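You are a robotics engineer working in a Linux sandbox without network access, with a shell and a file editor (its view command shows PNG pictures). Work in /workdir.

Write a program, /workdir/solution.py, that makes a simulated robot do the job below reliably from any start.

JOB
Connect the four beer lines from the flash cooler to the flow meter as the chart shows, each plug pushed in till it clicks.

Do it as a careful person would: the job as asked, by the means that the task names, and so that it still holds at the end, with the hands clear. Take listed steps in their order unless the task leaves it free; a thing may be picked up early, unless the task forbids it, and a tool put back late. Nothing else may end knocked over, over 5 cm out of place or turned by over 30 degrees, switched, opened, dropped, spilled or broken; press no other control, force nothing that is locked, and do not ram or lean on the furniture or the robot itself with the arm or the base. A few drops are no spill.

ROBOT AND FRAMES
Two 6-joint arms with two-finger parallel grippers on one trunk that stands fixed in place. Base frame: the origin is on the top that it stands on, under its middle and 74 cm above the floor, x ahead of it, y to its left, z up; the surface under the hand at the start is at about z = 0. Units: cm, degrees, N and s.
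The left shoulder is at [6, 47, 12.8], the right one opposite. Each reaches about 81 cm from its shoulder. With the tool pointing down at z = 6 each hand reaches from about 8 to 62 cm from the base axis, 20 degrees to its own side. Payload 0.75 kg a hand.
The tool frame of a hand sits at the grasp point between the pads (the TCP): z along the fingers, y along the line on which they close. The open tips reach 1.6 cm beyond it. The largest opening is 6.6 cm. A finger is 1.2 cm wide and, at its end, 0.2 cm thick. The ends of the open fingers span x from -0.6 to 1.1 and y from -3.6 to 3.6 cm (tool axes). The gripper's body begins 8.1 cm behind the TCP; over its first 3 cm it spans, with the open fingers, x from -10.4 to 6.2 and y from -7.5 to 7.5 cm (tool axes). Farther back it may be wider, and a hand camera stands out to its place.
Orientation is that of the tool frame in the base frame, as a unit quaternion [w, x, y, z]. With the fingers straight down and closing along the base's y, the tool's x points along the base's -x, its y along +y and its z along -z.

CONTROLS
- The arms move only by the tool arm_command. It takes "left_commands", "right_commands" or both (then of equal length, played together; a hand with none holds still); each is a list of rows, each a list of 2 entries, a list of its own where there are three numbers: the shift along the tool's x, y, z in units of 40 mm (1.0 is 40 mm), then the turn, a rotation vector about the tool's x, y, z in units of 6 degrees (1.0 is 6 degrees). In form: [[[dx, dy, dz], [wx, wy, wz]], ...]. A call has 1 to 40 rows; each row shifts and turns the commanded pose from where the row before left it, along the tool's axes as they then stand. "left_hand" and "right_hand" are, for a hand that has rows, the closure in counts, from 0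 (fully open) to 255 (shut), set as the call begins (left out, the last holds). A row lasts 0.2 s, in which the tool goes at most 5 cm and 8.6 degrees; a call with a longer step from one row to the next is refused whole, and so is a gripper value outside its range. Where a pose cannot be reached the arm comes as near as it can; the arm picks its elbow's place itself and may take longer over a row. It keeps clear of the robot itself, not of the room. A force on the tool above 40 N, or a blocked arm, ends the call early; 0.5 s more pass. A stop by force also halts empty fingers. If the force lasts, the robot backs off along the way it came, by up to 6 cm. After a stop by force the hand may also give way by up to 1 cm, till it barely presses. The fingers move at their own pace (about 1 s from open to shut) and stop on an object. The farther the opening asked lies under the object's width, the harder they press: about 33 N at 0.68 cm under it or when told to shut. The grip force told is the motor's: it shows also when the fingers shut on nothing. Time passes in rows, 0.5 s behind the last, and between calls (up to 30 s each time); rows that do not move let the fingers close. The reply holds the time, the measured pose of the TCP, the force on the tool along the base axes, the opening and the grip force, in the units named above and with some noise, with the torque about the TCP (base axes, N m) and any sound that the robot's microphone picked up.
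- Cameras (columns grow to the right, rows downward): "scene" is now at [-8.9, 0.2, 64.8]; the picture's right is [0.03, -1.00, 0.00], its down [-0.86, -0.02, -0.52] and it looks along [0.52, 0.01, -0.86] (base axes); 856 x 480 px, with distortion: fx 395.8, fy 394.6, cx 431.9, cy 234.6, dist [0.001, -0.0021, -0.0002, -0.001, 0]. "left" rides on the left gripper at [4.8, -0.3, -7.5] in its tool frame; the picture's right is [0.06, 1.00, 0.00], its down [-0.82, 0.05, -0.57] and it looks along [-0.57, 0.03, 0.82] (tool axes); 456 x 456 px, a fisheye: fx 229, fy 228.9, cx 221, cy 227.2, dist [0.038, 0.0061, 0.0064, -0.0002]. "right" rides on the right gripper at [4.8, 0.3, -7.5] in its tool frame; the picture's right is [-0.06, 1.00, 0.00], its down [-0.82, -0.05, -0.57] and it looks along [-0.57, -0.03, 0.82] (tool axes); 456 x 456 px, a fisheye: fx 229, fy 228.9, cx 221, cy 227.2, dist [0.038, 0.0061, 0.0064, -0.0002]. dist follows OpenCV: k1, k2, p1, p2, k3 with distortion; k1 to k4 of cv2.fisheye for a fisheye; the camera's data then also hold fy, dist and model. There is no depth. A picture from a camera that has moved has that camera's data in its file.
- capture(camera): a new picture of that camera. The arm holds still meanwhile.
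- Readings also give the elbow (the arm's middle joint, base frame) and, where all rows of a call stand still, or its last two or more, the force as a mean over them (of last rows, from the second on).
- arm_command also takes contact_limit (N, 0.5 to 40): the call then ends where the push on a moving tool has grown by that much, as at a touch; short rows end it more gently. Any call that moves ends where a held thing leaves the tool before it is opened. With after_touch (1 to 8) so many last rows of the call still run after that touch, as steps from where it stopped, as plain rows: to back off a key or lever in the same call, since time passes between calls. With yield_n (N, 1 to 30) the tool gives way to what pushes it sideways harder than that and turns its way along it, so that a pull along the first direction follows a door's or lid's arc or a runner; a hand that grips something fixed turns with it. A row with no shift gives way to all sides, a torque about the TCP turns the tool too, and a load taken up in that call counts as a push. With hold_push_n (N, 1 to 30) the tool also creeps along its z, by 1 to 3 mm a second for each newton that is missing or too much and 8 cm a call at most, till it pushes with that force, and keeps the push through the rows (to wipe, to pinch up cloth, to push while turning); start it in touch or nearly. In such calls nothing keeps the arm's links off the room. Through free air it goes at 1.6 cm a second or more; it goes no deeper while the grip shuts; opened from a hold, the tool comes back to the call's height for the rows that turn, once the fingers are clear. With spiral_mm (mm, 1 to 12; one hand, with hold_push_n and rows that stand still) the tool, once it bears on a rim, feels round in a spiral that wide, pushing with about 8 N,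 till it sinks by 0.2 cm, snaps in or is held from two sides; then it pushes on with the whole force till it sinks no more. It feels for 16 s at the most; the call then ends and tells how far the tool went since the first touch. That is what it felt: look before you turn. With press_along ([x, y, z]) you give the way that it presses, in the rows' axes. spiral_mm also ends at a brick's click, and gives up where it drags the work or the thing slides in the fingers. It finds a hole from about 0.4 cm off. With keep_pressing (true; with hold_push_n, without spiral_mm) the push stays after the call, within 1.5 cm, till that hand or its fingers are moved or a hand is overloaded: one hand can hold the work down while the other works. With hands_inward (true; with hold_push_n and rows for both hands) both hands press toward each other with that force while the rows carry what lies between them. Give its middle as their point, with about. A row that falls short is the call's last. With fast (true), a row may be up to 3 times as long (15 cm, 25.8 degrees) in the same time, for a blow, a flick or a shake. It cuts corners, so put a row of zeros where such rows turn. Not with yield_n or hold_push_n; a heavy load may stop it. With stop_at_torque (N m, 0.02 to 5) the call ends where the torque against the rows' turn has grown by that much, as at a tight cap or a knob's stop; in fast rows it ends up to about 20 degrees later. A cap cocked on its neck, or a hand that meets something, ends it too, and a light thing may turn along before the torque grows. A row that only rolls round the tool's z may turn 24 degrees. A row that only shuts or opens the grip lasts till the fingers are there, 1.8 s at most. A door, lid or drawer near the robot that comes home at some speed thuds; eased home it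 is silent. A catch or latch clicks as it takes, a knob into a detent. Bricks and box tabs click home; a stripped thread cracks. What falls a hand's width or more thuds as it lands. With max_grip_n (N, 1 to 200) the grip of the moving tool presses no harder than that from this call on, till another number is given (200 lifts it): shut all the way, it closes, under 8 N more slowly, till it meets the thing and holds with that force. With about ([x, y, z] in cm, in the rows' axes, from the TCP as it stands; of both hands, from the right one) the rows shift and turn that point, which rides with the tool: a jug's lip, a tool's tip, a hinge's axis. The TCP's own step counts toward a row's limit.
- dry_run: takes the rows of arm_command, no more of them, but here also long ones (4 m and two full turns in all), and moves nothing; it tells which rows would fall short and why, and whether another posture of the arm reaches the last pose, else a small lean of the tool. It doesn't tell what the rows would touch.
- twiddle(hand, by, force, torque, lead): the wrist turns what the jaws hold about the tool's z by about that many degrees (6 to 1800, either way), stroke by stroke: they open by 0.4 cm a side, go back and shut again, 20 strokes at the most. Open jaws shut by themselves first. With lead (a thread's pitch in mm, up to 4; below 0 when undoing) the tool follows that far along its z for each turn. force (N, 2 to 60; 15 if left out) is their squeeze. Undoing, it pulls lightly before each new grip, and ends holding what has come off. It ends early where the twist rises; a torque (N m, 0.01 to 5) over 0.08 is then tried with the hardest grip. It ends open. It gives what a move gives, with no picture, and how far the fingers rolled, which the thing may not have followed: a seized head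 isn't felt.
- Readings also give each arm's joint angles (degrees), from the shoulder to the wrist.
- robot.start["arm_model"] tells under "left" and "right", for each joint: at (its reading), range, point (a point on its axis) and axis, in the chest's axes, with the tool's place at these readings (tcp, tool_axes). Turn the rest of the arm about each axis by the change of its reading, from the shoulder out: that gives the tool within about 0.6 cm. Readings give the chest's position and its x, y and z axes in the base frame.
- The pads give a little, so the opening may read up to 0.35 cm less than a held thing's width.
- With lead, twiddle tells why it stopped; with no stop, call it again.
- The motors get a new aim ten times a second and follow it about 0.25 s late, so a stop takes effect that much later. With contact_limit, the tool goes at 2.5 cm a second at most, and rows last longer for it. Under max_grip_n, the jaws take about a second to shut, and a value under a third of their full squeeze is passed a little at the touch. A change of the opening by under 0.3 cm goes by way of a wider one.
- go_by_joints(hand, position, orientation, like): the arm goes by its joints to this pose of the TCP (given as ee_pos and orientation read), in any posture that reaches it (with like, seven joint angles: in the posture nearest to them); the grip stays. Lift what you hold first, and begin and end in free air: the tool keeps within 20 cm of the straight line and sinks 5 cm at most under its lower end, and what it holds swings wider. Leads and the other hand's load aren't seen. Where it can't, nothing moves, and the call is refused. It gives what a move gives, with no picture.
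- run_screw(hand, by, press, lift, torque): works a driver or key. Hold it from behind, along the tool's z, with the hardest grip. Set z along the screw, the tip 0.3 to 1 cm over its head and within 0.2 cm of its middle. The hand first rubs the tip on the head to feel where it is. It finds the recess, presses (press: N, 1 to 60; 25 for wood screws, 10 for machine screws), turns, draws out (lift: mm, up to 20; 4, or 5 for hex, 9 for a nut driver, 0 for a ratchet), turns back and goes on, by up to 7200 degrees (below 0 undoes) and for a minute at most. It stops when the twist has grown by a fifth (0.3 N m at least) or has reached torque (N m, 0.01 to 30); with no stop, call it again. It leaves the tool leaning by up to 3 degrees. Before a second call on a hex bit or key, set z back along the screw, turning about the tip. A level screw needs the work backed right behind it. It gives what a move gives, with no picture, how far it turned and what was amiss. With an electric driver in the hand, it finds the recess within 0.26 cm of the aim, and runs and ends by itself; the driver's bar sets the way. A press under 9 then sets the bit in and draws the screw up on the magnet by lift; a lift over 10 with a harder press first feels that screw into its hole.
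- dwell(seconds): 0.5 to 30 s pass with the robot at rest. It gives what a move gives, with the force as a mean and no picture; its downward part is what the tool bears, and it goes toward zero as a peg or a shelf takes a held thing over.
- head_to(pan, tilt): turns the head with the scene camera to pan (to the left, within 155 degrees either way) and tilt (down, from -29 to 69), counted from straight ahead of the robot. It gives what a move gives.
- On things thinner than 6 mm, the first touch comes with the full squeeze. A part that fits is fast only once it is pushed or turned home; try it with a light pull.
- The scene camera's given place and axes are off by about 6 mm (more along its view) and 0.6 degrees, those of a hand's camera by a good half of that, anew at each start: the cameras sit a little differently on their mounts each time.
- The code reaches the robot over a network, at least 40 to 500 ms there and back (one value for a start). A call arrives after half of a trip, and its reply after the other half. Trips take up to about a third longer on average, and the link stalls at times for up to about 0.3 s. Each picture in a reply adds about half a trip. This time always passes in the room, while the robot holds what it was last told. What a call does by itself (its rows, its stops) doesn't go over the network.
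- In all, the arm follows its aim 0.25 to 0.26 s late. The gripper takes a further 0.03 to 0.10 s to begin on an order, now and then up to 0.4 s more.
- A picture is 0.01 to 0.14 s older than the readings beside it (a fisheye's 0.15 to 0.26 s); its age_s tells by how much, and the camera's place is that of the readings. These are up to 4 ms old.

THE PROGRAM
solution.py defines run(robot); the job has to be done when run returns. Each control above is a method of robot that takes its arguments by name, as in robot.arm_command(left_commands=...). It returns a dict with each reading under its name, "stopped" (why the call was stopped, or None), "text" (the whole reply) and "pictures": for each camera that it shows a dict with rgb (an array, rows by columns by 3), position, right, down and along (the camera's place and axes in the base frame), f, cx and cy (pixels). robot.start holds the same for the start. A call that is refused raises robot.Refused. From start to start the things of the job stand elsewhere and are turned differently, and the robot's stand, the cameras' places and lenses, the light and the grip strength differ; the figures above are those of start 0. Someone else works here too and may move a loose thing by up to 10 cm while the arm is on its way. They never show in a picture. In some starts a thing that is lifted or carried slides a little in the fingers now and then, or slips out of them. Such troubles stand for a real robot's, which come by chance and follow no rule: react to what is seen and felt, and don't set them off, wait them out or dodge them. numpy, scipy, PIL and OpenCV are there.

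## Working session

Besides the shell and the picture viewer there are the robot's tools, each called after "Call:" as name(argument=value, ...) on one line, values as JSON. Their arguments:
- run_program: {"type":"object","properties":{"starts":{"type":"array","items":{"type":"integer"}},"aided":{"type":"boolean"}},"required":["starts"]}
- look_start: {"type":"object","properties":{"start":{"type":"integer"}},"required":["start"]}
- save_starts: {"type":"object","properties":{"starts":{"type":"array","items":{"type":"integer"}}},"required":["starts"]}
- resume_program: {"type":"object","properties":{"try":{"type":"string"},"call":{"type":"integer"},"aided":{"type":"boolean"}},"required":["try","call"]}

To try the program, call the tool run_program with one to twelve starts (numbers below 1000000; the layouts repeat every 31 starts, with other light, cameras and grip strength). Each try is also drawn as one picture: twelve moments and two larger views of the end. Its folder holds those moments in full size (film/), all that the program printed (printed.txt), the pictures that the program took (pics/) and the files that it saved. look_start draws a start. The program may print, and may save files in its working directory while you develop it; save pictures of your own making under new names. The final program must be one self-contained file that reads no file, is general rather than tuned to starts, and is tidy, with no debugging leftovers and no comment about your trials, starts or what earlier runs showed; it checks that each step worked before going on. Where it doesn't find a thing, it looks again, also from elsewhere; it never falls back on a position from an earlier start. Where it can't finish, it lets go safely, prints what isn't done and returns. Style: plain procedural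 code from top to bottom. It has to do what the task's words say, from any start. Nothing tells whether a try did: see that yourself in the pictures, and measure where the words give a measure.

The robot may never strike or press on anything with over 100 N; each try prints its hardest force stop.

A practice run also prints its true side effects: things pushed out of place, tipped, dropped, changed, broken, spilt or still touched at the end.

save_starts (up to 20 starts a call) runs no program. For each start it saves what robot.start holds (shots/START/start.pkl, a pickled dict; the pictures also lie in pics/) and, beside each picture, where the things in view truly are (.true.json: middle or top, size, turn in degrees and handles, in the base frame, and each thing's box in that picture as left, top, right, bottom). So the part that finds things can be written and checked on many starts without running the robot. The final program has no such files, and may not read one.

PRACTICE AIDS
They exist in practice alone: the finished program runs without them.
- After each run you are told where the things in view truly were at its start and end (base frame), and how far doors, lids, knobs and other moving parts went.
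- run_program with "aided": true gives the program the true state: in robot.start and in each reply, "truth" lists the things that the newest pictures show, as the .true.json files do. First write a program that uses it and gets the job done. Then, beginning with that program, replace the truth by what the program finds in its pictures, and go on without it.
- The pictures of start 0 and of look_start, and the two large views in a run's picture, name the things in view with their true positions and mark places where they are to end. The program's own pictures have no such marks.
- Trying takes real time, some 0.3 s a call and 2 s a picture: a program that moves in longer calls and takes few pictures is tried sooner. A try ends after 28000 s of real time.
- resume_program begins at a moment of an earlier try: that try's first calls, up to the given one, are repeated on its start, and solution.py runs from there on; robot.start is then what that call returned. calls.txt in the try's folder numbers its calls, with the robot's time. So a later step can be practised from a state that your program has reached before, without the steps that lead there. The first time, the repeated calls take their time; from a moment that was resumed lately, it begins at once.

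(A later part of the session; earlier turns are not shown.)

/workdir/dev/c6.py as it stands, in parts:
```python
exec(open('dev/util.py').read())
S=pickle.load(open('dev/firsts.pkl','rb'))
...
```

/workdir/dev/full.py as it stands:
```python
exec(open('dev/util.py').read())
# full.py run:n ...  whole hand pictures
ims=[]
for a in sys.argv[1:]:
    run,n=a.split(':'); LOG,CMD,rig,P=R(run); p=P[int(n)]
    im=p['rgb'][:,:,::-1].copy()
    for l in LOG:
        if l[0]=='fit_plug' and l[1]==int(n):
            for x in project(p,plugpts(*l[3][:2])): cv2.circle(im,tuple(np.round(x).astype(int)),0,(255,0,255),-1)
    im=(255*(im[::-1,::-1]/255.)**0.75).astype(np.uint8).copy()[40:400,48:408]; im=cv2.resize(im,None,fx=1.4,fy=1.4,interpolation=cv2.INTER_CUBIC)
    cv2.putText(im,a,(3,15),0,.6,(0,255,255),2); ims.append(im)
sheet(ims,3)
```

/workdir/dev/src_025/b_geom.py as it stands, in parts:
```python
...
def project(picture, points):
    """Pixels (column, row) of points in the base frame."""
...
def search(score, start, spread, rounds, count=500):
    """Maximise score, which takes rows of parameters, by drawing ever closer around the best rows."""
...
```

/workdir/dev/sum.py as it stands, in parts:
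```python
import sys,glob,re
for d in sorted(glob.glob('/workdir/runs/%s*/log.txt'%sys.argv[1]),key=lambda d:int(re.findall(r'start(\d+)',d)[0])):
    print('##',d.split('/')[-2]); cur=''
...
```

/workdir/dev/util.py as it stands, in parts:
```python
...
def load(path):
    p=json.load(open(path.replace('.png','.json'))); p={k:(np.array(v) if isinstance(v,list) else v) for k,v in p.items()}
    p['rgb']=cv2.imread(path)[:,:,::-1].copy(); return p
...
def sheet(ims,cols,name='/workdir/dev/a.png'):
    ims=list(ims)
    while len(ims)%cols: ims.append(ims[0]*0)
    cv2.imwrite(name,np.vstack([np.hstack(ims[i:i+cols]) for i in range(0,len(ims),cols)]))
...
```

Call:
run_program(starts=[146,147,148,149,153,154,150,151,152,155,156,157])

```text
start 146: the program ran to its end; ended at 959 s after 377 calls; force stops 0; side effects: none; picture: runs/025_start146/film.png
truly, at the start (base frame, cm): yellow beer line middle [38.8, 5.9, 0.5]; yellow line plug middle [32.6, 34.1, 0.8], turned 29.0 degrees; yellow line plug middle [42.9, -22.8, 0.8], turned -21.0 degrees; red beer line middle [16.8, 10.8, 0.4]; red line plug middle [21.0, 39.6, 0.8], turned 0.0 degrees; red line plug middle [12.2, -18.1, 0.8], turned 3.0 degrees; blue beer line middle [27.7, 15.1, 0.4]; blue line plug middle [32.6, 43.8, 0.8], turned 8.0 degrees; blue line plug middle [22.3, -13.6, 0.8], turned 12.0 degrees; white beer line middle [35.5, 11.1, 0.4]; white line plug middle [37.2, 39.5, 0.8], turned 11.0 degrees; white line plug middle [33.1, -17.5, 0.8], turned -5.0 degrees; yellow price slat middle [38.0, -36.5, 2.9], turned -90.0 degrees; blue name slat middle [31.5, -33.0, 2.9], turned -90.0 degrees; yellow name slat middle [26.0, -33.0, 2.9], turned -90.0 degrees; red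 name slat middle [20.5, -33.0, 2.9], turned -90.0 degrees
truly, at the end (base frame, cm): yellow beer line middle [32.6, 11.1, 2.2]; yellow line plug middle [45.6, 24.8, 5.0], turned 89.0 degrees; yellow line plug middle [45.6, 5.7, 5.0], turned -91.0 degrees; red beer line middle [33.0, 17.4, 2.7]; red line plug middle [45.5, 35.8, 5.0], turned -91.0 degrees; red line plug middle [45.6, 0.3, 5.0], turned -95.0 degrees; blue beer line middle [34.3, 9.7, 2.3]; blue line plug middle [45.6, 19.3, 5.0], turned 105.0 degrees; blue line plug middle [45.6, -5.2, 5.0], turned 100.0 degrees; white beer line middle [34.9, 9.7, 2.0]; white line plug middle [45.6, 30.3, 5.0], turned 90.0 degrees; white line plug middle [45.6, -10.7, 5.0], turned -75.0 degrees; tall brush middle [17.8, 63.5, 9.6], turned 90.0 degrees; yellow name slat middle [26.0, -33.0, 2.9], turned -90.0 degrees; red name slat middle [20.5, -33.0, 2.9], turned -90.0 degrees; blue name slat middle [31.5, -33.0, 2.9], turned -90.0 degrees
DONE 8 of 8 after 377 calls

start 147: the program ran to its end; ended at 1128 s after 404 calls; force stops 0; side effects: none; picture: runs/025_start147/film.png
truly, at the start (base frame, cm): yellow beer line middle [32.4, 15.0, 0.4]; yellow line plug middle [32.4, 44.1, 0.8], turned 12.0 degrees; yellow line plug middle [31.9, -14.2, 0.8], turned 10.0 degrees; red beer line middle [15.3, 7.9, 0.4]; red line plug middle [14.9, 37.0, 0.8], turned 9.0 degrees; red line plug middle [15.3, -21.3, 0.8], turned 12.0 degrees; blue beer line middle [27.8, 14.2, 0.4]; blue line plug middle [27.4, 43.3, 0.8], turned 8.0 degrees; blue line plug middle [27.7, -15.0, 0.8], turned 9.0 degrees; white beer line middle [40.4, 8.8, 0.4]; white line plug middle [42.3, 37.8, 0.8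], turned 4.0 degrees; white line plug middle [38.1, -20.3, 0.8], turned 5.0 degrees; yellow name slat middle [26.0, -33.0, 2.9], turned -90.0 degrees; blue name slat middle [31.5, -33.0, 2.9], turned -90.0 degrees; red name slat middle [20.5, -33.0, 2.9], turned -90.0 degrees; name slat rest middle [26.0, -33.0, 0.8], turned -90.0 degrees
truly, at the end (base frame, cm): yellow beer line middle [31.9, 11.6, 2.1]; yellow line plug middle [45.6, 24.8, 5.0], turned -87.0 degrees; yellow line plug middle [45.6, 5.8, 5.0], turned -89.0 degrees; red beer line middle [33.0, 17.4, 2.8]; red line plug middle [45.6, 35.7, 5.0], turned -82.0 degrees; red line plug middle [45.6, 0.3, 5.0], turned -81.0 degrees; blue beer line middle [31.3, 7.2, 2.3]; blue line plug middle [45.5, 19.3, 5.0], turned -94.0 degrees; blue line plug middle [45.7, -5.2, 5.0], turned 90.0 degrees; white beer line middle [34.6, 9.3, 2.6]; white line plug middle [45.6, 30.2, 5.0], turned -92.0 degrees; white line plug middle [45.6, -10.7, 5.0], turned -105.0 degrees; yellow name slat middle [26.0, -33.0, 2.9], turned -90.0 degrees; red name slat middle [20.5, -33.0, 2.9], turned -90.0 degrees; tall brush middle [17.8, 63.5, 9.6], turned 90.0 degrees; blue name slat middle [31.5, -33.0, 2.9], turned -90.0 degrees
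DONE 8 of 8 after 404 calls

start 148: the program ran to its end; ended at 968 s after 370 calls; force stops 0; side effects: none; picture: runs/025_start148/film.png
truly, at the start (base frame, cm): yellow beer line middle [38.3, 23.1, 0.4]; yellow line plug middle [38.0, 52.3, 0.8], turned 12.0 degrees; yellow line plug middle [38.1, -6.1, 0.8], turned 11.0 degrees; red beer line middle [14.0, 2.7, 0.4]; red line plug middle [16.0, 31.8, 0.8], turned 4.0 degrees; red line plug middle [11.6, -26.4, 0.8], turned 7.0 degrees; blue beer line middle [24.6, 15.1, 0.4]; blue line plug middle [21.1, 44.1, 0.8], turned 14.0 degrees; blue line plug middle [27.6, -13.9, 0.8], turned 15.0 degrees; white beer line middle [33.0, 7.6, 0.4]; white line plug middle [37.5, 36.4, 0.8], turned -1.0 degrees; white line plug middle [27.9, -21.1, 0.8], turned -1.0 degrees; blue name slat middle [31.5, -33.0, 2.9], turned -90.0 degrees; yellow name slat middle [26.0, -33.0, 2.9], turned -90.0 degrees; red name slat middle [20.5, -33.0, 2.9], turned -90.0 degrees; name slat rest middle [26.0, -33.0, 0.8], turned -90.0 degrees
truly, at the end (base frame, cm): yellow beer line middle [31.3, 13.4, 2.1]; yellow line plug middle [45.6, 24.7, 5.0], turned 90.0 degrees; yellow line plug middle [45.6, 5.7, 5.0], turned 91.0 degrees; red beer line middle [32.9, 17.6, 2.8]; red line plug middle [45.6, 35.8, 5.0], turned -93.0 degrees; red line plug middle [45.6, 0.3, 5.0], turned -89.0 degrees; blue beer line middle [31.5, 5.4, 2.3]; blue line plug middle [45.6, 19.3, 5.0], turned -93.0 degrees; blue line plug middle [45.6, -5.3, 5.0], turned 103.0 degrees; white beer line middle [34.9, 9.3, 2.1]; white line plug middle [45.5, 30.2, 5.0], turned 94.0 degrees; white line plug middle [45.6, -10.8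, 5.0], turned 94.0 degrees; tall brush middle [17.8, 63.5, 9.6], turned 90.0 degrees; yellow name slat middle [26.0, -33.0, 2.9], turned -90.0 degrees; red name slat middle [20.5, -33.0, 2.9], turned -90.0 degrees; blue name slat middle [31.5, -33.0, 2.9], turned -90.0 degrees
DONE 8 of 8 after 370 calls

start 149: the program ran to its end; ended at 1147 s after 422 calls; force stops 0; side effects: none; picture: runs/025_start149/film.png
truly, at the start (base frame, cm): yellow beer line middle [41.9, 4.4, 0.5]; yellow line plug middle [39.7, 33.4, 0.8], turned 9.0 degrees; yellow line plug middle [46.4, -24.3, 0.8], turned -145.0 degrees; red beer line middle [15.5, 4.6, 0.4]; red line plug middle [21.7, 33.0, 0.8], turned -4.0 degrees; red line plug middle [8.9, -23.9, 0.8], turned -1.0 degrees; blue beer line middle [32.7, 9.6, 0.4]; blue line plug middle [32.6, 38.7, 0.8], turned 4.0 degrees; blue line plug middle [32.5, -19.6, 0.8], turned -1.0 degrees; white beer line middle [41.9, 16.2, 0.4]; white line plug middle [44.1, 45.1, 0.8], turned 8.0 degrees; white line plug middle [34.1, -11.7, 0.8], turned -27.0 degrees; yellow name slat middle [26.0, -33.0, 2.9], turned -90.0 degrees; blue name slat middle [31.5, -33.0, 2.9], turned -90.0 degrees; red name slat middle [20.5, -33.0, 2.9], turned -90.0 degrees; name slat rest middle [26.0, -33.0, 0.8], turned -90.0 degrees
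truly, at the end (base frame, cm): yellow beer line middle [31.5, 12.5, 2.4]; yellow line plug middle [45.6, 24.8, 5.0], turned -90.0 degrees; yellow line plug middle [45.6, 5.7, 5.0], turned 91.0 degrees; red beer line middle [32.9, 17.6, 2.9]; red line plug middle [45.6, 35.8, 5.0], turned 76.0 degrees; red line plug middle [45.6, 0.2, 5.0], turned -88.0 degrees; blue beer line middle [31.9, 5.5, 2.0]; blue line plug middle [45.6, 19.3, 5.0], turned 12.0 degrees; blue line plug middle [45.6, -5.3, 5.0], turned -103.0 degrees; white beer line middle [34.7, 9.5, 2.3]; white line plug middle [45.6, 30.3, 5.0], turned 46.0 degrees; white line plug middle [45.6, -10.7, 5.0], turned 94.0 degrees; tall brush middle [17.8, 63.5, 9.6], turned 90.0 degrees; yellow name slat middle [26.0, -33.0, 2.9], turned -90.0 degrees; red name slat middle [20.5, -33.0, 2.9], turned -90.0 degrees; blue name slat middle [31.5, -33.0, 2.9], turned -90.0 degrees
DONE 8 of 8 after 422 calls

start 153: the program ran to its end; ended at 1046 s after 421 calls; force stops 0; side effects: none; picture: runs/025_start153/film.png
truly, at the start (base frame, cm): yellow beer line middle [34.4, 26.9, 0.4]; yellow line plug middle [36.3, 56.0, 0.8], turned 8.0 degrees; yellow line plug middle [32.0, -2.2, 0.8], turned 6.0 degrees; red beer line middle [21.0, 23.0, 0.4]; red line plug middle [20.9, 52.1, 0.8], turned 9.0 degrees; red line plug middle [20.6, -6.2, 0.8], turned 11.0 degrees; blue beer line middle [26.4, 22.5, 0.4]; blue line plug middle [26.1, 51.6, 0.8], turned 7.0 degrees; blue line plug middle [26.1, -6.7, 0.8], turned 9.0 degrees; white beer line middle [41.7, 22.9, 0.4]; white line plug middle [40.6, 52.0, 0.8], turned 10.0 degrees; white line plug middle [42.3, -6.3, 0.8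], turned 11.0 degrees; sign foot middle [34.0, -55.5, 1.4], turned -90.0 degrees; header rail middle [20.5, -55.5, 2.3], turned -90.0 degrees; yellow price slat middle [38.0, -31.5, 2.9], turned -90.0 degrees; blue name slat middle [31.5, -28.0, 2.9], turned -90.0 degrees
truly, at the end (base frame, cm): yellow beer line middle [31.8, 16.8, 2.1]; yellow line plug middle [45.6, 29.7, 5.0], turned -80.0 degrees; yellow line plug middle [45.6, 10.7, 5.0], turned 90.0 degrees; red beer line middle [32.9, 22.5, 2.8]; red line plug middle [45.5, 40.7, 5.0], turned 92.0 degrees; red line plug middle [45.6, 5.3, 5.0], turned 46.0 degrees; blue beer line middle [31.3, 12.5, 3.0]; blue line plug middle [45.5, 24.2, 5.0], turned -94.0 degrees; blue line plug middle [45.6, -0.3, 5.0], turned -86.0 degrees; white beer line middle [34.9, 14.2, 2.3]; white line plug middle [45.6, 35.2, 5.0], turned 93.0 degrees; white line plug middle [45.6, -5.7, 5.0], turned 90.0 degrees; header rail middle [20.5, -55.5, 2.3], turned -90.0 degrees; yellow name slat middle [26.0, -28.0, 2.9], turned -90.0 degrees; red name slat middle [20.5, -28.0, 2.9], turned -90.0 degrees; blue name slat middle [31.5, -28.0, 2.9], turned -90.0 degrees
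DONE 8 of 8 after 421 calls

start 154: the program ran to its end; ended at 1072 s after 397 calls; force stops 0; side effects: none; picture: runs/025_start154/film.png
truly, at the start (base frame, cm): yellow beer line middle [40.3, 10.6, 0.4]; yellow line plug middle [42.3, 39.6, 0.8], turned -13.0 degrees; yellow line plug middle [41.3, -18.6, 0.8], turned 9.0 degrees; red beer line middle [33.4, 26.3, 0.4]; red line plug middle [39.4, 54.8, 0.8], turned -8.0 degrees; red line plug middle [27.1, -2.2, 0.8], turned 4.0 degrees; blue beer line middle [27.2, 14.9, 0.4]; blue line plug middle [32.1, 43.6, 0.8], turned -2.0 degrees; blue line plug middle [21.8, -13.8, 0.8], turned 0.0 degrees; white beer line middle [45.9, 5.5, 0.4]; white line plug middle [44.7, 34.6, 0.8], turned 10.0 degrees; white line plug middle [46.6, -23.7, 0.8], turned 11.0 degrees; header rail middle [25.5, -55.5, 2.3], turned -90.0 degrees; sign foot middle [39.0, -55.5, 1.4], turned -90.0 degrees; yellow name slat middle [31.0, -28.0, 2.9], turned -90.0 degrees; red name slat middle [25.5, -28.0, 2.9], turned -90.0 degrees
truly, at the end (base frame, cm): yellow beer line middle [36.4, 18.4, 1.9]; yellow line plug middle [50.5, 29.8, 5.0], turned 82.0 degrees; yellow line plug middle [50.6, 10.7, 5.0], turned 48.0 degrees; red beer line middle [38.0, 22.7, 2.4]; red line plug middle [50.5, 40.8, 5.0], turned 87.0 degrees; red line plug middle [50.6, 5.3, 5.0], turned -160.0 degrees; blue beer line middle [36.4, 11.4, 2.4]; blue line plug middle [50.6, 24.3, 5.0], turned 84.0 degrees; blue line plug middle [50.6, -0.3, 5.0], turned -90.0 degrees; white beer line middle [40.0, 14.4, 2.0]; white line plug middle [50.6, 35.2, 5.0], turned 90.0 degrees; white line plug middle [50.6, -5.7,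 5.0], turned -88.0 degrees; red name slat middle [25.5, -28.0, 2.9], turned -90.0 degrees; header rail middle [25.5, -55.5, 2.3], turned -90.0 degrees; tall brush middle [22.8, 68.5, 9.6], turned 90.0 degrees; yellow name slat middle [31.0, -28.0, 2.9], turned -90.0 degrees
DONE 8 of 8 after 397 calls

start 150: the program ran to its end; ended at 1025 s after 371 calls; force stops 0; side effects: none; picture: runs/025_start150/film.png
truly, at the start (base frame, cm): yellow beer line middle [43.2, 4.5, 0.4]; yellow line plug middle [38.7, 33.2, 0.8], turned 6.0 degrees; yellow line plug middle [47.1, -24.4, 0.8], turned -10.0 degrees; red beer line middle [21.0, 12.9, 0.4]; red line plug middle [23.2, 41.9, 0.8], turned 4.0 degrees; red line plug middle [18.2, -16.2, 0.8], turned 7.0 degrees; blue beer line middle [33.4, 16.3, 0.4]; blue line plug middle [34.4, 45.4, 0.8], turned 5.0 degrees; blue line plug middle [31.8, -12.9, 0.8], turned 6.0 degrees; white beer line middle [41.4, 0.3, 0.5]; white line plug middle [42.4, 29.4, 0.8], turned -36.0 degrees; white line plug middle [40.6, -28.9, 0.8], turned 20.0 degrees; yellow name slat middle [31.0, -33.0, 2.9], turned -90.0 degrees; red name slat middle [25.5, -33.0, 2.9], turned -90.0 degrees; blue name slat middle [36.5, -33.0, 2.9], turned -90.0 degrees; name slat rest middle [31.0, -33.0, 0.8], turned -90.0 degrees
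truly, at the end (base frame, cm): yellow beer line middle [37.7, 10.9, 2.2]; yellow line plug middle [50.6, 24.8, 5.0], turned 89.0 degrees; yellow line plug middle [50.6, 5.8, 5.0], turned -91.0 degrees; red beer line middle [38.1, 17.2, 2.5]; red line plug middle [50.6, 35.7, 5.0], turned -94.0 degrees; red line plug middle [50.6, 0.3, 5.0], turned 97.0 degrees; blue beer line middle [39.1, 8.7, 2.9]; blue line plug middle [50.6, 19.3, 5.1], turned 119.0 degrees; blue line plug middle [50.6, -5.3, 5.0], turned 105.0 degrees; white beer line middle [39.7, 9.5, 2.3]; white line plug middle [50.6, 30.2, 5.0], turned 87.0 degrees; white line plug middle [50.6, -10.7, 5.0], turned -89.0 degrees; tall brush middle [22.8, 63.5, 9.6], turned 90.0 degrees; red name slat middle [25.5, -33.0, 2.9], turned -90.0 degrees; yellow name slat middle [31.0, -33.0, 2.9], turned -90.0 degrees; short brush middle [14.0, 63.5, 7.9], turned 90.0 degrees
DONE 8 of 8 after 371 calls

start 151: the program ran to its end; ended at 1076 s after 410 calls; force stops 0; side effects: none; picture: runs/025_start151/film.png
truly, at the start (base frame, cm): yellow beer line middle [41.5, 3.9, 0.4]; yellow line plug middle [37.1, 32.7, 0.8], turned 17.0 degrees; yellow line plug middle [45.5, -25.0, 0.8], turned 51.0 degrees; red beer line middle [24.5, -2.5, 0.5]; red line plug middle [24.9, 23.2, 0.8], turned -151.0 degrees; red line plug middle [20.7, -29.0, 0.8], turned -166.0 degrees; blue beer line middle [24.1, 2.1, 0.4]; blue line plug middle [17.6, 30.5, 0.8], turned 27.0 degrees; blue line plug middle [30.3, -26.4, 0.8], turned 38.0 degrees; white beer line middle [47.5, 16.5, 0.4]; white line plug middle [49.3, 45.5, 0.8], turned -6.0 degrees; white line plug middle [49.1, -12.2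, 0.8], turned 9.0 degrees; blue name slat middle [36.5, -38.0, 2.9], turned -90.0 degrees; yellow name slat middle [31.0, -38.0, 2.9], turned -90.0 degrees; red name slat middle [25.5, -38.0, 2.9], turned -90.0 degrees; name slat rest middle [31.0, -38.0, 0.8], turned -90.0 degrees
truly, at the end (base frame, cm): yellow beer line middle [36.6, 7.9, 2.0]; yellow line plug middle [50.6, 19.7, 5.0], turned 93.0 degrees; yellow line plug middle [50.6, 0.7, 5.0], turned 91.0 degrees; red beer line middle [37.9, 12.5, 2.5]; red line plug middle [50.6, 30.7, 5.0], turned -91.0 degrees; red line plug middle [50.6, -4.7, 5.0], turned -112.0 degrees; blue beer line middle [36.5, 0.4, 2.3]; blue line plug middle [50.6, 14.3, 5.0], turned -88.0 degrees; blue line plug middle [50.6, -10.3, 5.0], turned 139.0 degrees; white beer line middle [39.7, 4.8, 2.5]; white line plug middle [50.6, 25.2, 5.0], turned 90.0 degrees; white line plug middle [50.6, -15.7, 5.0], turned 90.0 degrees; tall brush middle [22.8, 59.7, 9.6], turned 83.0 degrees; red name slat middle [25.5, -38.0, 2.9], turned -90.0 degrees; yellow name slat middle [31.0, -38.0, 2.9], turned -90.0 degrees; short brush middle [14.1, 60.6, 7.9], turned 83.0 degrees
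DONE 8 of 8 after 410 calls

start 152: the program ran to its end; ended at 1022 s after 397 calls; force stops 0; side effects: none; picture: runs/025_start152/film.png
truly, at the start (base frame, cm): yellow beer line middle [41.7, 21.4, 0.5]; yellow line plug middle [40.5, 50.5, 0.8], turned 7.0 degrees; yellow line plug middle [45.4, -7.4, 0.8], turned -79.0 degrees; red beer line middle [16.0, 11.5, 0.4]; red line plug middle [17.8, 40.6, 0.8], turned 5.0 degrees; red line plug middle [13.6, -17.6, 0.8], turned 8.0 degrees; blue beer line middle [23.9, 10.9, 0.4]; blue line plug middle [21.7, 39.9, 0.8], turned 11.0 degrees; blue line plug middle [25.6, -18.3, 0.8], turned 13.0 degrees; white beer line middle [41.2, 5.3, 0.5]; white line plug middle [36.2, 33.0, 0.8], turned -66.0 degrees; white line plug middle [40.0, -23.5, 0.8], turned -10.0 degrees; yellow name slat middle [26.0, -33.0, 2.9], turned -90.0 degrees; blue name slat middle [31.5, -33.0, 2.9], turned -90.0 degrees; red name slat middle [20.5, -33.0, 2.9], turned -90.0 degrees; name slat rest middle [26.0, -33.0, 0.8], turned -90.0 degrees
truly, at the end (base frame, cm): yellow beer line middle [31.3, 15.1, 1.8]; yellow line plug middle [45.6, 24.8, 5.0], turned 90.0 degrees; yellow line plug middle [45.6, 5.7, 5.0], turned 91.0 degrees; red beer line middle [33.0, 17.2, 2.6]; red line plug middle [45.5, 35.7, 5.0], turned -90.0 degrees; red line plug middle [45.6, 0.2, 5.0], turned -89.0 degrees; blue beer line middle [31.6, 5.2, 2.2]; blue line plug middle [45.6, 19.2, 5.0], turned -87.0 degrees; blue line plug middle [45.6, -5.2, 5.0], turned 122.0 degrees; white beer line middle [34.8, 9.3, 2.2]; white line plug middle [45.6, 30.2, 5.0], turned -110.0 degrees; white line plug middle [45.5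, -10.7, 5.0], turned 97.0 degrees; tall brush middle [17.8, 63.5, 9.6], turned 90.0 degrees; yellow name slat middle [26.0, -33.0, 2.9], turned -90.0 degrees; red name slat middle [20.5, -33.0, 2.9], turned -90.0 degrees; blue name slat middle [31.5, -33.0, 2.9], turned -90.0 degrees
DONE 8 of 8 after 397 calls

start 155: the program ran to its end; ended at 1080 s after 423 calls; force stops 0; side effects: none; picture: runs/025_start155/film.png
truly, at the start (base frame, cm): yellow beer line middle [41.5, 21.5, 0.4]; yellow line plug middle [41.6, 50.6, 0.8], turned 12.0 degrees; yellow line plug middle [41.0, -7.7, 0.8], turned 10.0 degrees; red beer line middle [26.6, 22.4, 0.5]; red line plug middle [33.3, 50.2, 0.8], turned -176.0 degrees; red line plug middle [21.7, -5.4, 0.8], turned -177.0 degrees; blue beer line middle [25.4, 16.5, 0.4]; blue line plug middle [23.2, 45.6, 0.8], turned 24.0 degrees; blue line plug middle [26.7, -12.7, 0.8], turned 31.0 degrees; white beer line middle [35.6, 6.4, 0.4]; white line plug middle [33.0, 35.4, 0.8], turned 32.0 degrees; white line plug middle [37.7, -22.7, 0.8], turned 23.0 degrees; yellow name slat middle [26.0, -33.0, 2.9], turned -90.0 degrees; blue name slat middle [31.5, -33.0, 2.9], turned -90.0 degrees; red name slat middle [20.5, -33.0, 2.9], turned -90.0 degrees; name slat rest middle [26.0, -33.0, 0.8], turned -90.0 degrees
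truly, at the end (base frame, cm): yellow beer line middle [31.8, 12.2, 2.4]; yellow line plug middle [45.6, 24.8, 5.0], turned 89.0 degrees; yellow line plug middle [45.6, 5.8, 5.0], turned 90.0 degrees; red beer line middle [33.1, 17.4, 2.5]; red line plug middle [45.6, 35.8, 5.0], turned 86.0 degrees; red line plug middle [45.6, 0.3, 5.0], turned 127.0 degrees; blue beer line middle [31.6, 8.6, 2.3]; blue line plug middle [45.6, 19.3, 5.0], turned -93.0 degrees; blue line plug middle [45.6, -5.2, 5.0], turned -135.0 degrees; white beer line middle [34.9, 9.4, 2.0]; white line plug middle [45.5, 30.3, 5.0], turned 88.0 degrees; white line plug middle [45.6, -10.7, 5.0], turned -170.0 degrees; tall brush middle [17.8, 63.5, 9.6], turned 90.0 degrees; yellow name slat middle [26.0, -33.0, 2.9], turned -90.0 degrees; red name slat middle [20.5, -33.0, 2.9], turned -90.0 degrees; blue name slat middle [31.5, -33.0, 2.9], turned -90.0 degrees
DONE 8 of 8 after 423 calls

start 156: the program ran to its end; ended at 1225 s after 440 calls; force stops 0; side effects: none; picture: runs/025_start156/film.png
truly, at the start (base frame, cm): yellow beer line middle [44.2, 11.1, 0.4]; yellow line plug middle [44.0, 40.0, 0.8], turned 29.0 degrees; yellow line plug middle [44.1, -17.8, 0.8], turned -9.0 degrees; red beer line middle [23.1, 26.2, 0.4]; red line plug middle [25.2, 55.2, 0.8], turned 4.0 degrees; red line plug middle [20.6, -2.9, 0.8], turned 7.0 degrees; blue beer line middle [35.5, 29.3, 0.4]; blue line plug middle [37.3, 58.4, 0.8], turned 3.0 degrees; blue line plug middle [33.3, 0.3, 0.8], turned 5.0 degrees; white beer line middle [45.6, 27.5, 0.7]; white line plug middle [49.4, 56.2, 0.8], turned -31.0 degrees; white line plug middle [44.1, -1.4,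 0.8], turned -91.0 degrees; header rail middle [25.5, -50.5, 2.3], turned -90.0 degrees; sign foot middle [39.0, -50.5, 1.4], turned -90.0 degrees; yellow name slat middle [31.0, -23.0, 2.9], turned -90.0 degrees; yellow price slat middle [43.0, -26.5, 2.9], turned -90.0 degrees
truly, at the end (base frame, cm): yellow beer line middle [36.3, 23.3, 2.1]; yellow line plug middle [50.6, 34.8, 5.0], turned 90.0 degrees; yellow line plug middle [50.6, 15.8, 5.0], turned -142.0 degrees; red beer line middle [37.8, 27.3, 3.2]; red line plug middle [50.6, 45.7, 5.0], turned -89.0 degrees; red line plug middle [50.6, 10.3, 5.0], turned 123.0 degrees; blue beer line middle [36.4, 16.9, 2.4]; blue line plug middle [50.6, 29.3, 5.0], turned -120.0 degrees; blue line plug middle [50.6, 4.8, 5.0], turned 50.0 degrees; white beer line middle [40.2, 19.3, 2.0]; white line plug middle [50.5, 40.3, 5.0], turned 91.0 degrees; white line plug middle [50.6, -0.7, 5.0], turned 91.0 degrees; header rail middle [25.5, -50.5, 2.3], turned -90.0 degrees; red name slat middle [25.5, -23.0, 2.9], turned -90.0 degrees; sign foot middle [39.0, -50.5, 1.4], turned -90.0 degrees; yellow name slat middle [31.0, -23.0, 2.9], turned -90.0 degrees
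DONE 8 of 8 after 440 calls

start 157: the program ran to its end; ended at 1271 s after 495 calls; force stops 0; side effects: none; picture: runs/025_start157/film.png
truly, at the start (base frame, cm): 
truly, at the end (base frame, cm): yellow beer line middle [31.7, 13.2, 2.1]; yellow line plug middle [45.6, 24.8, 5.0], turned 88.0 degrees; yellow line plug middle [45.6, 5.8, 5.0], turned -94.0 degrees; red beer line middle [33.1, 16.9, 2.6]; red line plug middle [45.5, 35.8, 5.0], turned 90.0 degrees; red line plug middle [45.6, 0.3, 5.0], turned -99.0 degrees; blue beer line middle [32.9, 10.5, 2.1]; blue line plug middle [45.6, 19.3, 5.0], turned 89.0 degrees; blue line plug middle [45.6, -5.2, 5.0], turned -92.0 degrees; white beer line middle [35.1, 9.4, 1.9]; white line plug middle [45.5, 30.3, 5.0], turned 88.0 degrees; white line plug middle [45.6, -10.7, 5.0], turned -86.0 degrees; tall brush middle [17.8, 63.5, 9.6], turned 90.0 degrees; yellow name slat middle [26.0, -33.0, 2.9], turned -90.0 degrees; red name slat middle [20.5, -33.0, 2.9], turned -90.0 degrees; blue name slat middle [31.5, -33.0, 2.9], turned -90.0 degrees
DONE 8 of 8 after 495 calls
```

```bash
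cd /workdir; python3 dev/sum.py 025 | grep -v -E "^[0-9]+ [a-z]{3} [cm][LR]  \([-0-9,]+\) [-0-9/]+ in click$"
```

```text
## 025_start146
25 yel mR  (42,-21) -80/22/20 shake in click
## 025_start147
25 whi cL MOVE (43,37) -90/45/20
136 yel mR  (33,-23) -90/33/0 shake in @173the arm was blocked; the command noclick click
190 blu cL  (28,42) 90/45/0 shake in click
233 blu mR  (27,-14) -60/22/0 shake in click
## 025_start148
## 025_start149
67 yel cL MOVE (42,35) -80/5/30
93 whi cL MOVE (44,46) -90/25/10
204 blu cL  (32,36) 100/45/0 shake in click
## 025_start150
25 yel mR  (46,-22) -80/22/10 shake in click
243 blu mR  (32,-9) -70/22/0 shake in click
## 025_start151
25 whi mR MOVE (49,-14) -80/25/20 @39the held thing left the tool; th moveFAIL@39 FAILED
43 whi mR PULL (46,-1) 100/5/-20
## 025_start152
25 yel mL PULL (42,7) -70/25/20
225 yel mL  (30,-3) -30/22/0 shake in click
268 blu cL  (22,36) 90/45/0 shake in click
354 red mL  (14,-9) -100/33/-20 shake in click
## 025_start153
25 whi cL MOVE (41,51) 90/5/0
224 blu cL  (26,51) 90/45/0 shake in click
309 red cL MOVE (21,51) 90/5/20
379 red mL  (20,-7) -90/22/0 shake in click
## 025_start154
154 yel mR MOVE (42,-15) -70/25/10
## 025_start155
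69 yel mL PULL (43,3) -60/25/10
95 whi cL  (33,37) 90/45/-10 nofit@109 pickFAILED w 1.55 FAILED
## 025_start156
 moveFAIL@22
66 yel mR MOVE (44,-19) -90/5/0
179 yel mR MOVE (38,-13) -60/5/-10 moveFAIL@202
334 red cL  (25,55) 80/45/20 nofit@348 pickFAILED w 1.57 FAILED
## 025_start157
25 yel mL  (37,-7) -80/22/10 shake in @64the arm was blocked; the command noclick click
81 whi mR MOVE (44,-13) 100/25/-10
107 whi cL  (34,42) 100/45/-10 shake miss shake in click
302 red cL  (25,34) 70/45/0 shake miss shake miss in click
377 blu cL PULL (19,34) 110/25/10
```

```bash
cd /workdir; cat > dev/c10.py <<'E'
exec(open('dev/util.py').read())
import re
seen={}
for d in sorted(glob.glob('runs/02[2-9]_*')):
    st=int(re.findall(r'start(\d+)',d)[0])
    f=sorted(glob.glob(d+'/pics/*_left.png'))
    f=[x for x in f if int(x.split('/')[-1][:3].strip('_'))==15]
    if not f: continue
    seen.setdefault(st%31,(st,f[0]))
ims=[]
for k in sorted(seen):
    st,f=seen[k]; im=cv2.imread(f)[::-1,::-1][100:370,90:370].copy(); im=cv2.resize(im,None,fx=0.85,fy=0.85,interpolation=cv2.INTER_AREA)
    cv2.putText(im,'%d (%d)'%(st,k),(3,15),0,.5,(0,0,255),2); ims.append(im)
print(sorted(seen)); sheet(ims,7)
E
python3 dev/c10.py
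```

```text
[]Traceback (most recent call last):
  File "/workdir/dev/c10.py", line 14, in <module>
    print(sorted(seen)); sheet(ims,7)
                         ~~~~~^^^^^^^
  File "<string>", line 21, in sheet
    return _nx.concatenate(arrs, 0, dtype=dtype, casting=casting)
           ~~~~~~~~~~~~~~~^^^^^^^^^^^^^^^^^^^^^^^^^^^^^^^^^^^^^^^
ValueError: need at least one array to concatenate
```

View /workdir/dev/a.png

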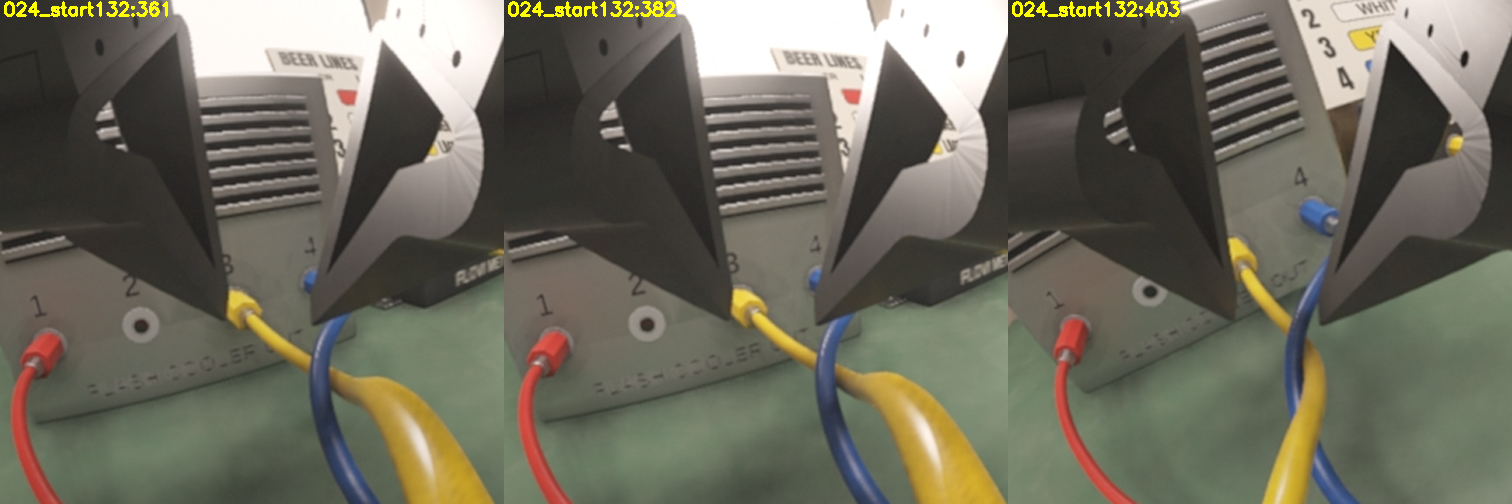

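```bash
cd /workdir; ls runs/025_start146/pics | head -16; cat > dev/c10.py <<'E'
exec(open('dev/util.py').read())
import re
seen={}
for d in sorted(glob.glob('runs/02[2-9]_*')):
    st=int(re.findall(r'start(\d+)',d)[0])
    f=sorted(glob.glob(d+'/pics/*_scene.png'))
    if len(f)>2: seen[st%31]=(st,f[1],d)
ims=[]
for k in sorted(seen):
    st,f,d=seen[k]; p=load(f); m=[float(x) for x in re.search(r'meter: \[(.*?)\]',open(d+'/log.txt').read())[1].split()]
    c=project(p,np.array(m)+[8,0,10]); im=cv2.getRectSubPix(p['rgb'][:,:,::-1].copy(),(150,170),(float(c[0]),float(c[1])))
    im=cv2.resize(im,None,fx=1.3,fy=1.3,interpolation=cv2.INTER_CUBIC)
    cv2.putText(im,'%d (%d)'%(st,k),(3,15),0,.5,(0,0,255),2); ims.append(im)
print(sorted(seen)); sheet(ims,8)
E
python3 dev/c10.py
```

```text
000_left.json
000_left.png
000_right.json
000_right.png
000_scene.json
000_scene.png
001_left.json
001_left.png
003_left.json
003_left.png
004_right.json
004_right.png
006_right.json
006_right.png
010_scene.json
010_scene.png
[0, 1, 2, 3, 4, 7, 8, 9, 10, 11, 12, 13, 15, 16, 17, 19, 20, 21, 22, 23, 24, 25, 26, 27, 28, 29, 30]
```

View /workdir/dev/a.png

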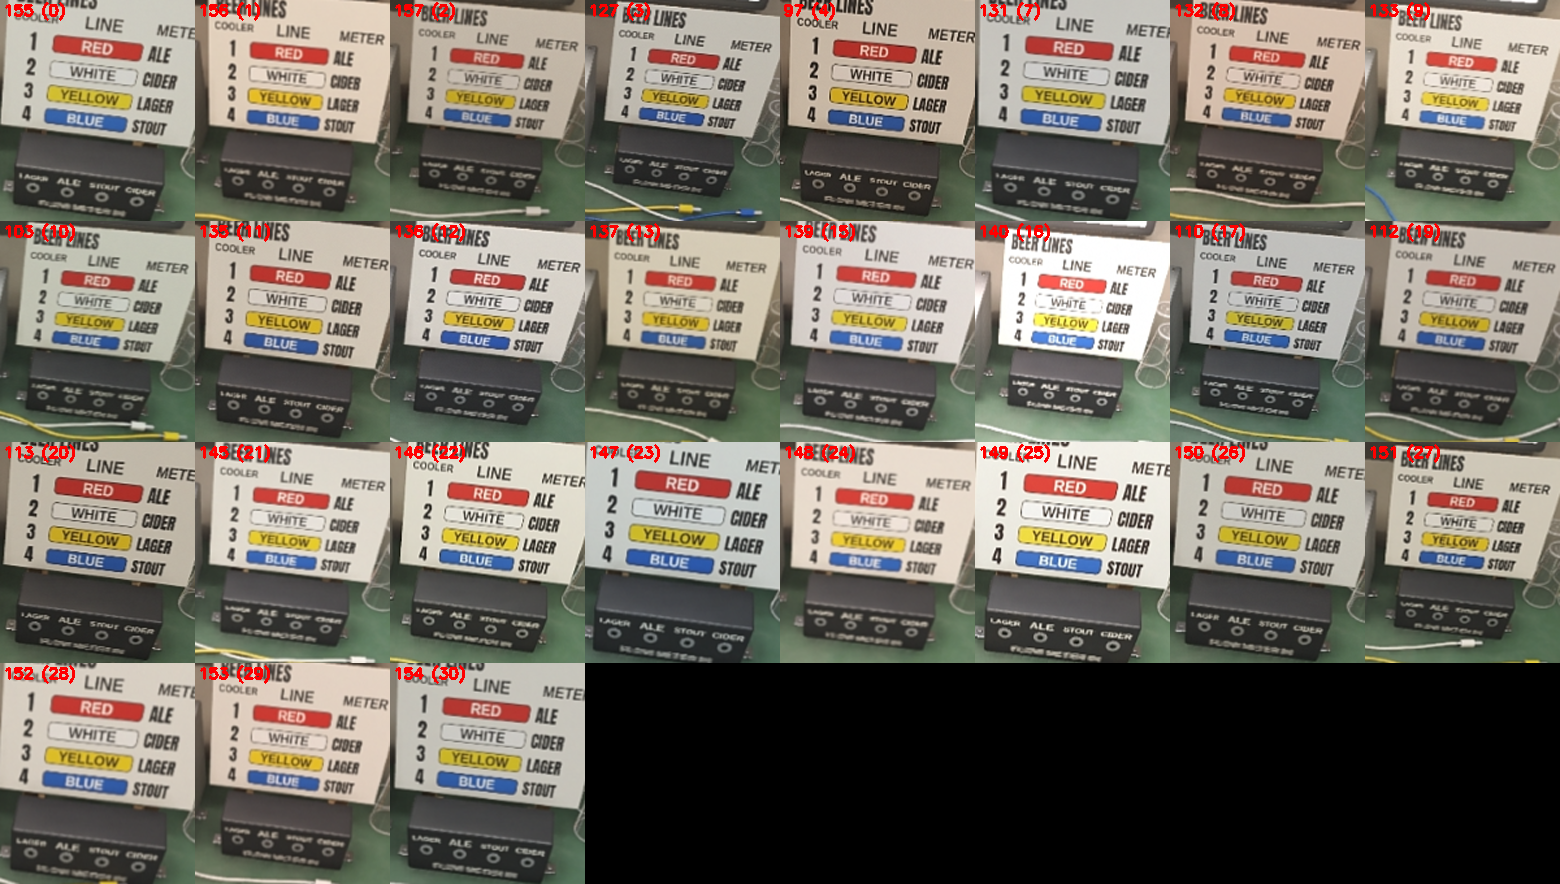

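```bash
cd /workdir; grep -h -E "^ *(1[0-9]|2[0-6]) " runs/025_start156/log.txt | grep -v loose | cut -c1-220; grep -h -E "^ *(19[5-9]|20[0-6]|34[0-9]) " runs/025_start156/log.txt | grep -v -E "loose|fit_plug" | cut -c1-220; grep -h -E "^ *(2[5-9]|3[0-9]|4[0-3]) " runs/025_start151/log.txt | grep -v -E "loose|fit_plug" | cut -c1-220;  python3 dev/full.py 025_start155:109 025_start156:348 025_start151:28
```

```text
  12   18 fit_row ([51.34 37.33  5.37], ypr[ 1.2  0.  -1.8])
  15   26 fit_row ([51.21  7.22  5.21], ypr[ 1.4  0.  -1.9])
  21   59 fit_row ([51.96  6.35  5.15], ypr[-2.4  0.  -0.3])
  22   63 move FAILED [37.25  6.78 22.    0.14 30.   -1.17] at [37.31  6.65 19.13 -0.11 44.92 -0.57] F [ 0.1 -0.1 -0.5]
  24   85 next_step ========== ((white, meter), {kind: plug in, hand: left, centre: [44.17 -0.92  0.8 ], yaw: -90.00, score: 7.26}) grasp [ 43.66  -0.43   2.21 -90.    22.    20.  ] to [ 41.21  -0.8    9.83   1.44  22.  
 198  573 touch True at [ 39.05  -3.26   2.15 -70.28   4.93  -0.03]
 201  578 carry_out True
 202  581 move FAILED [ 37.25  -3.42  22.   -70.98   6.12  -1.27] at [ 35.93  -3.48  10.76 -70.85   6.13  -1.69] F [4.2 6.6 0.2]
 204  600 next_step ========== ((yellow, meter), {kind: plug in, hand: left, centre: [38.47 -3.32  0.8 ], yaw: -70.00, score: 13.12}) grasp [ 38.3   -2.86   2.   -70.    22.     0.  ] to [40.8  15.4   9.14  1.44 22.    0
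 342  970 touch True at [25.72 54.15  2.09 85.41 45.32 20.01]
 345  976 touch True at [25.58 54.28  1.98 85.6  45.25 19.83]
 348  978 held_plug None
 348  978 pick_up FAILED w 1.57
  25   79 next_step ========== ((white, meter), {kind: move, hand: right, centre: [ 49.22 -13.69   0.8 ], yaw: -80.00, score: -2.75}) grasp [ 48.62 -13.23   2.21 -80.    25.    20.  ] to [ 38.16 -13.82   5.   -70.    25.
  28  103 plug_on_table ([ 48.28 -12.52   0.28], -82.18)
  30  107 plug_on_table ([ 48.66 -12.64   0.16], -81.94)
  30  107 aim_grasp ([ 48.66 -12.64   0.16], [ 48.07 -12.17   1.57 -81.94  25.    20.  ])
  33  113 touch True at [ 47.77 -12.37   2.31 -82.26  25.17  19.77]
  36  117 touch True at [ 47.88 -12.41   2.24 -82.51  25.33  20.  ]
  38  120 pick_up ok
  39  121 !! arm_command ['stopped in row 1 (right hand): the held thing left the tool; the commanded pose is now the measured one']
  39  121 move FAILED [ 45.47 -12.76   9.   -82.48  25.42  20.07] at [ 47.63 -12.54   2.87 -82.6   25.3   20.01] F [-1.3 -1.7  0.9]
  39  121 carry_out False
  43  146 next_step ========== ((white, meter), {kind: pull, hand: right, centre: [46.02 -0.99  0.38], yaw: -80.00, score: 6.45}) grasp [ 45.55  -1.26   1.79 100.     5.   -20.  ] to [ 19.25 -19.27   4.58 100.     5.    
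```

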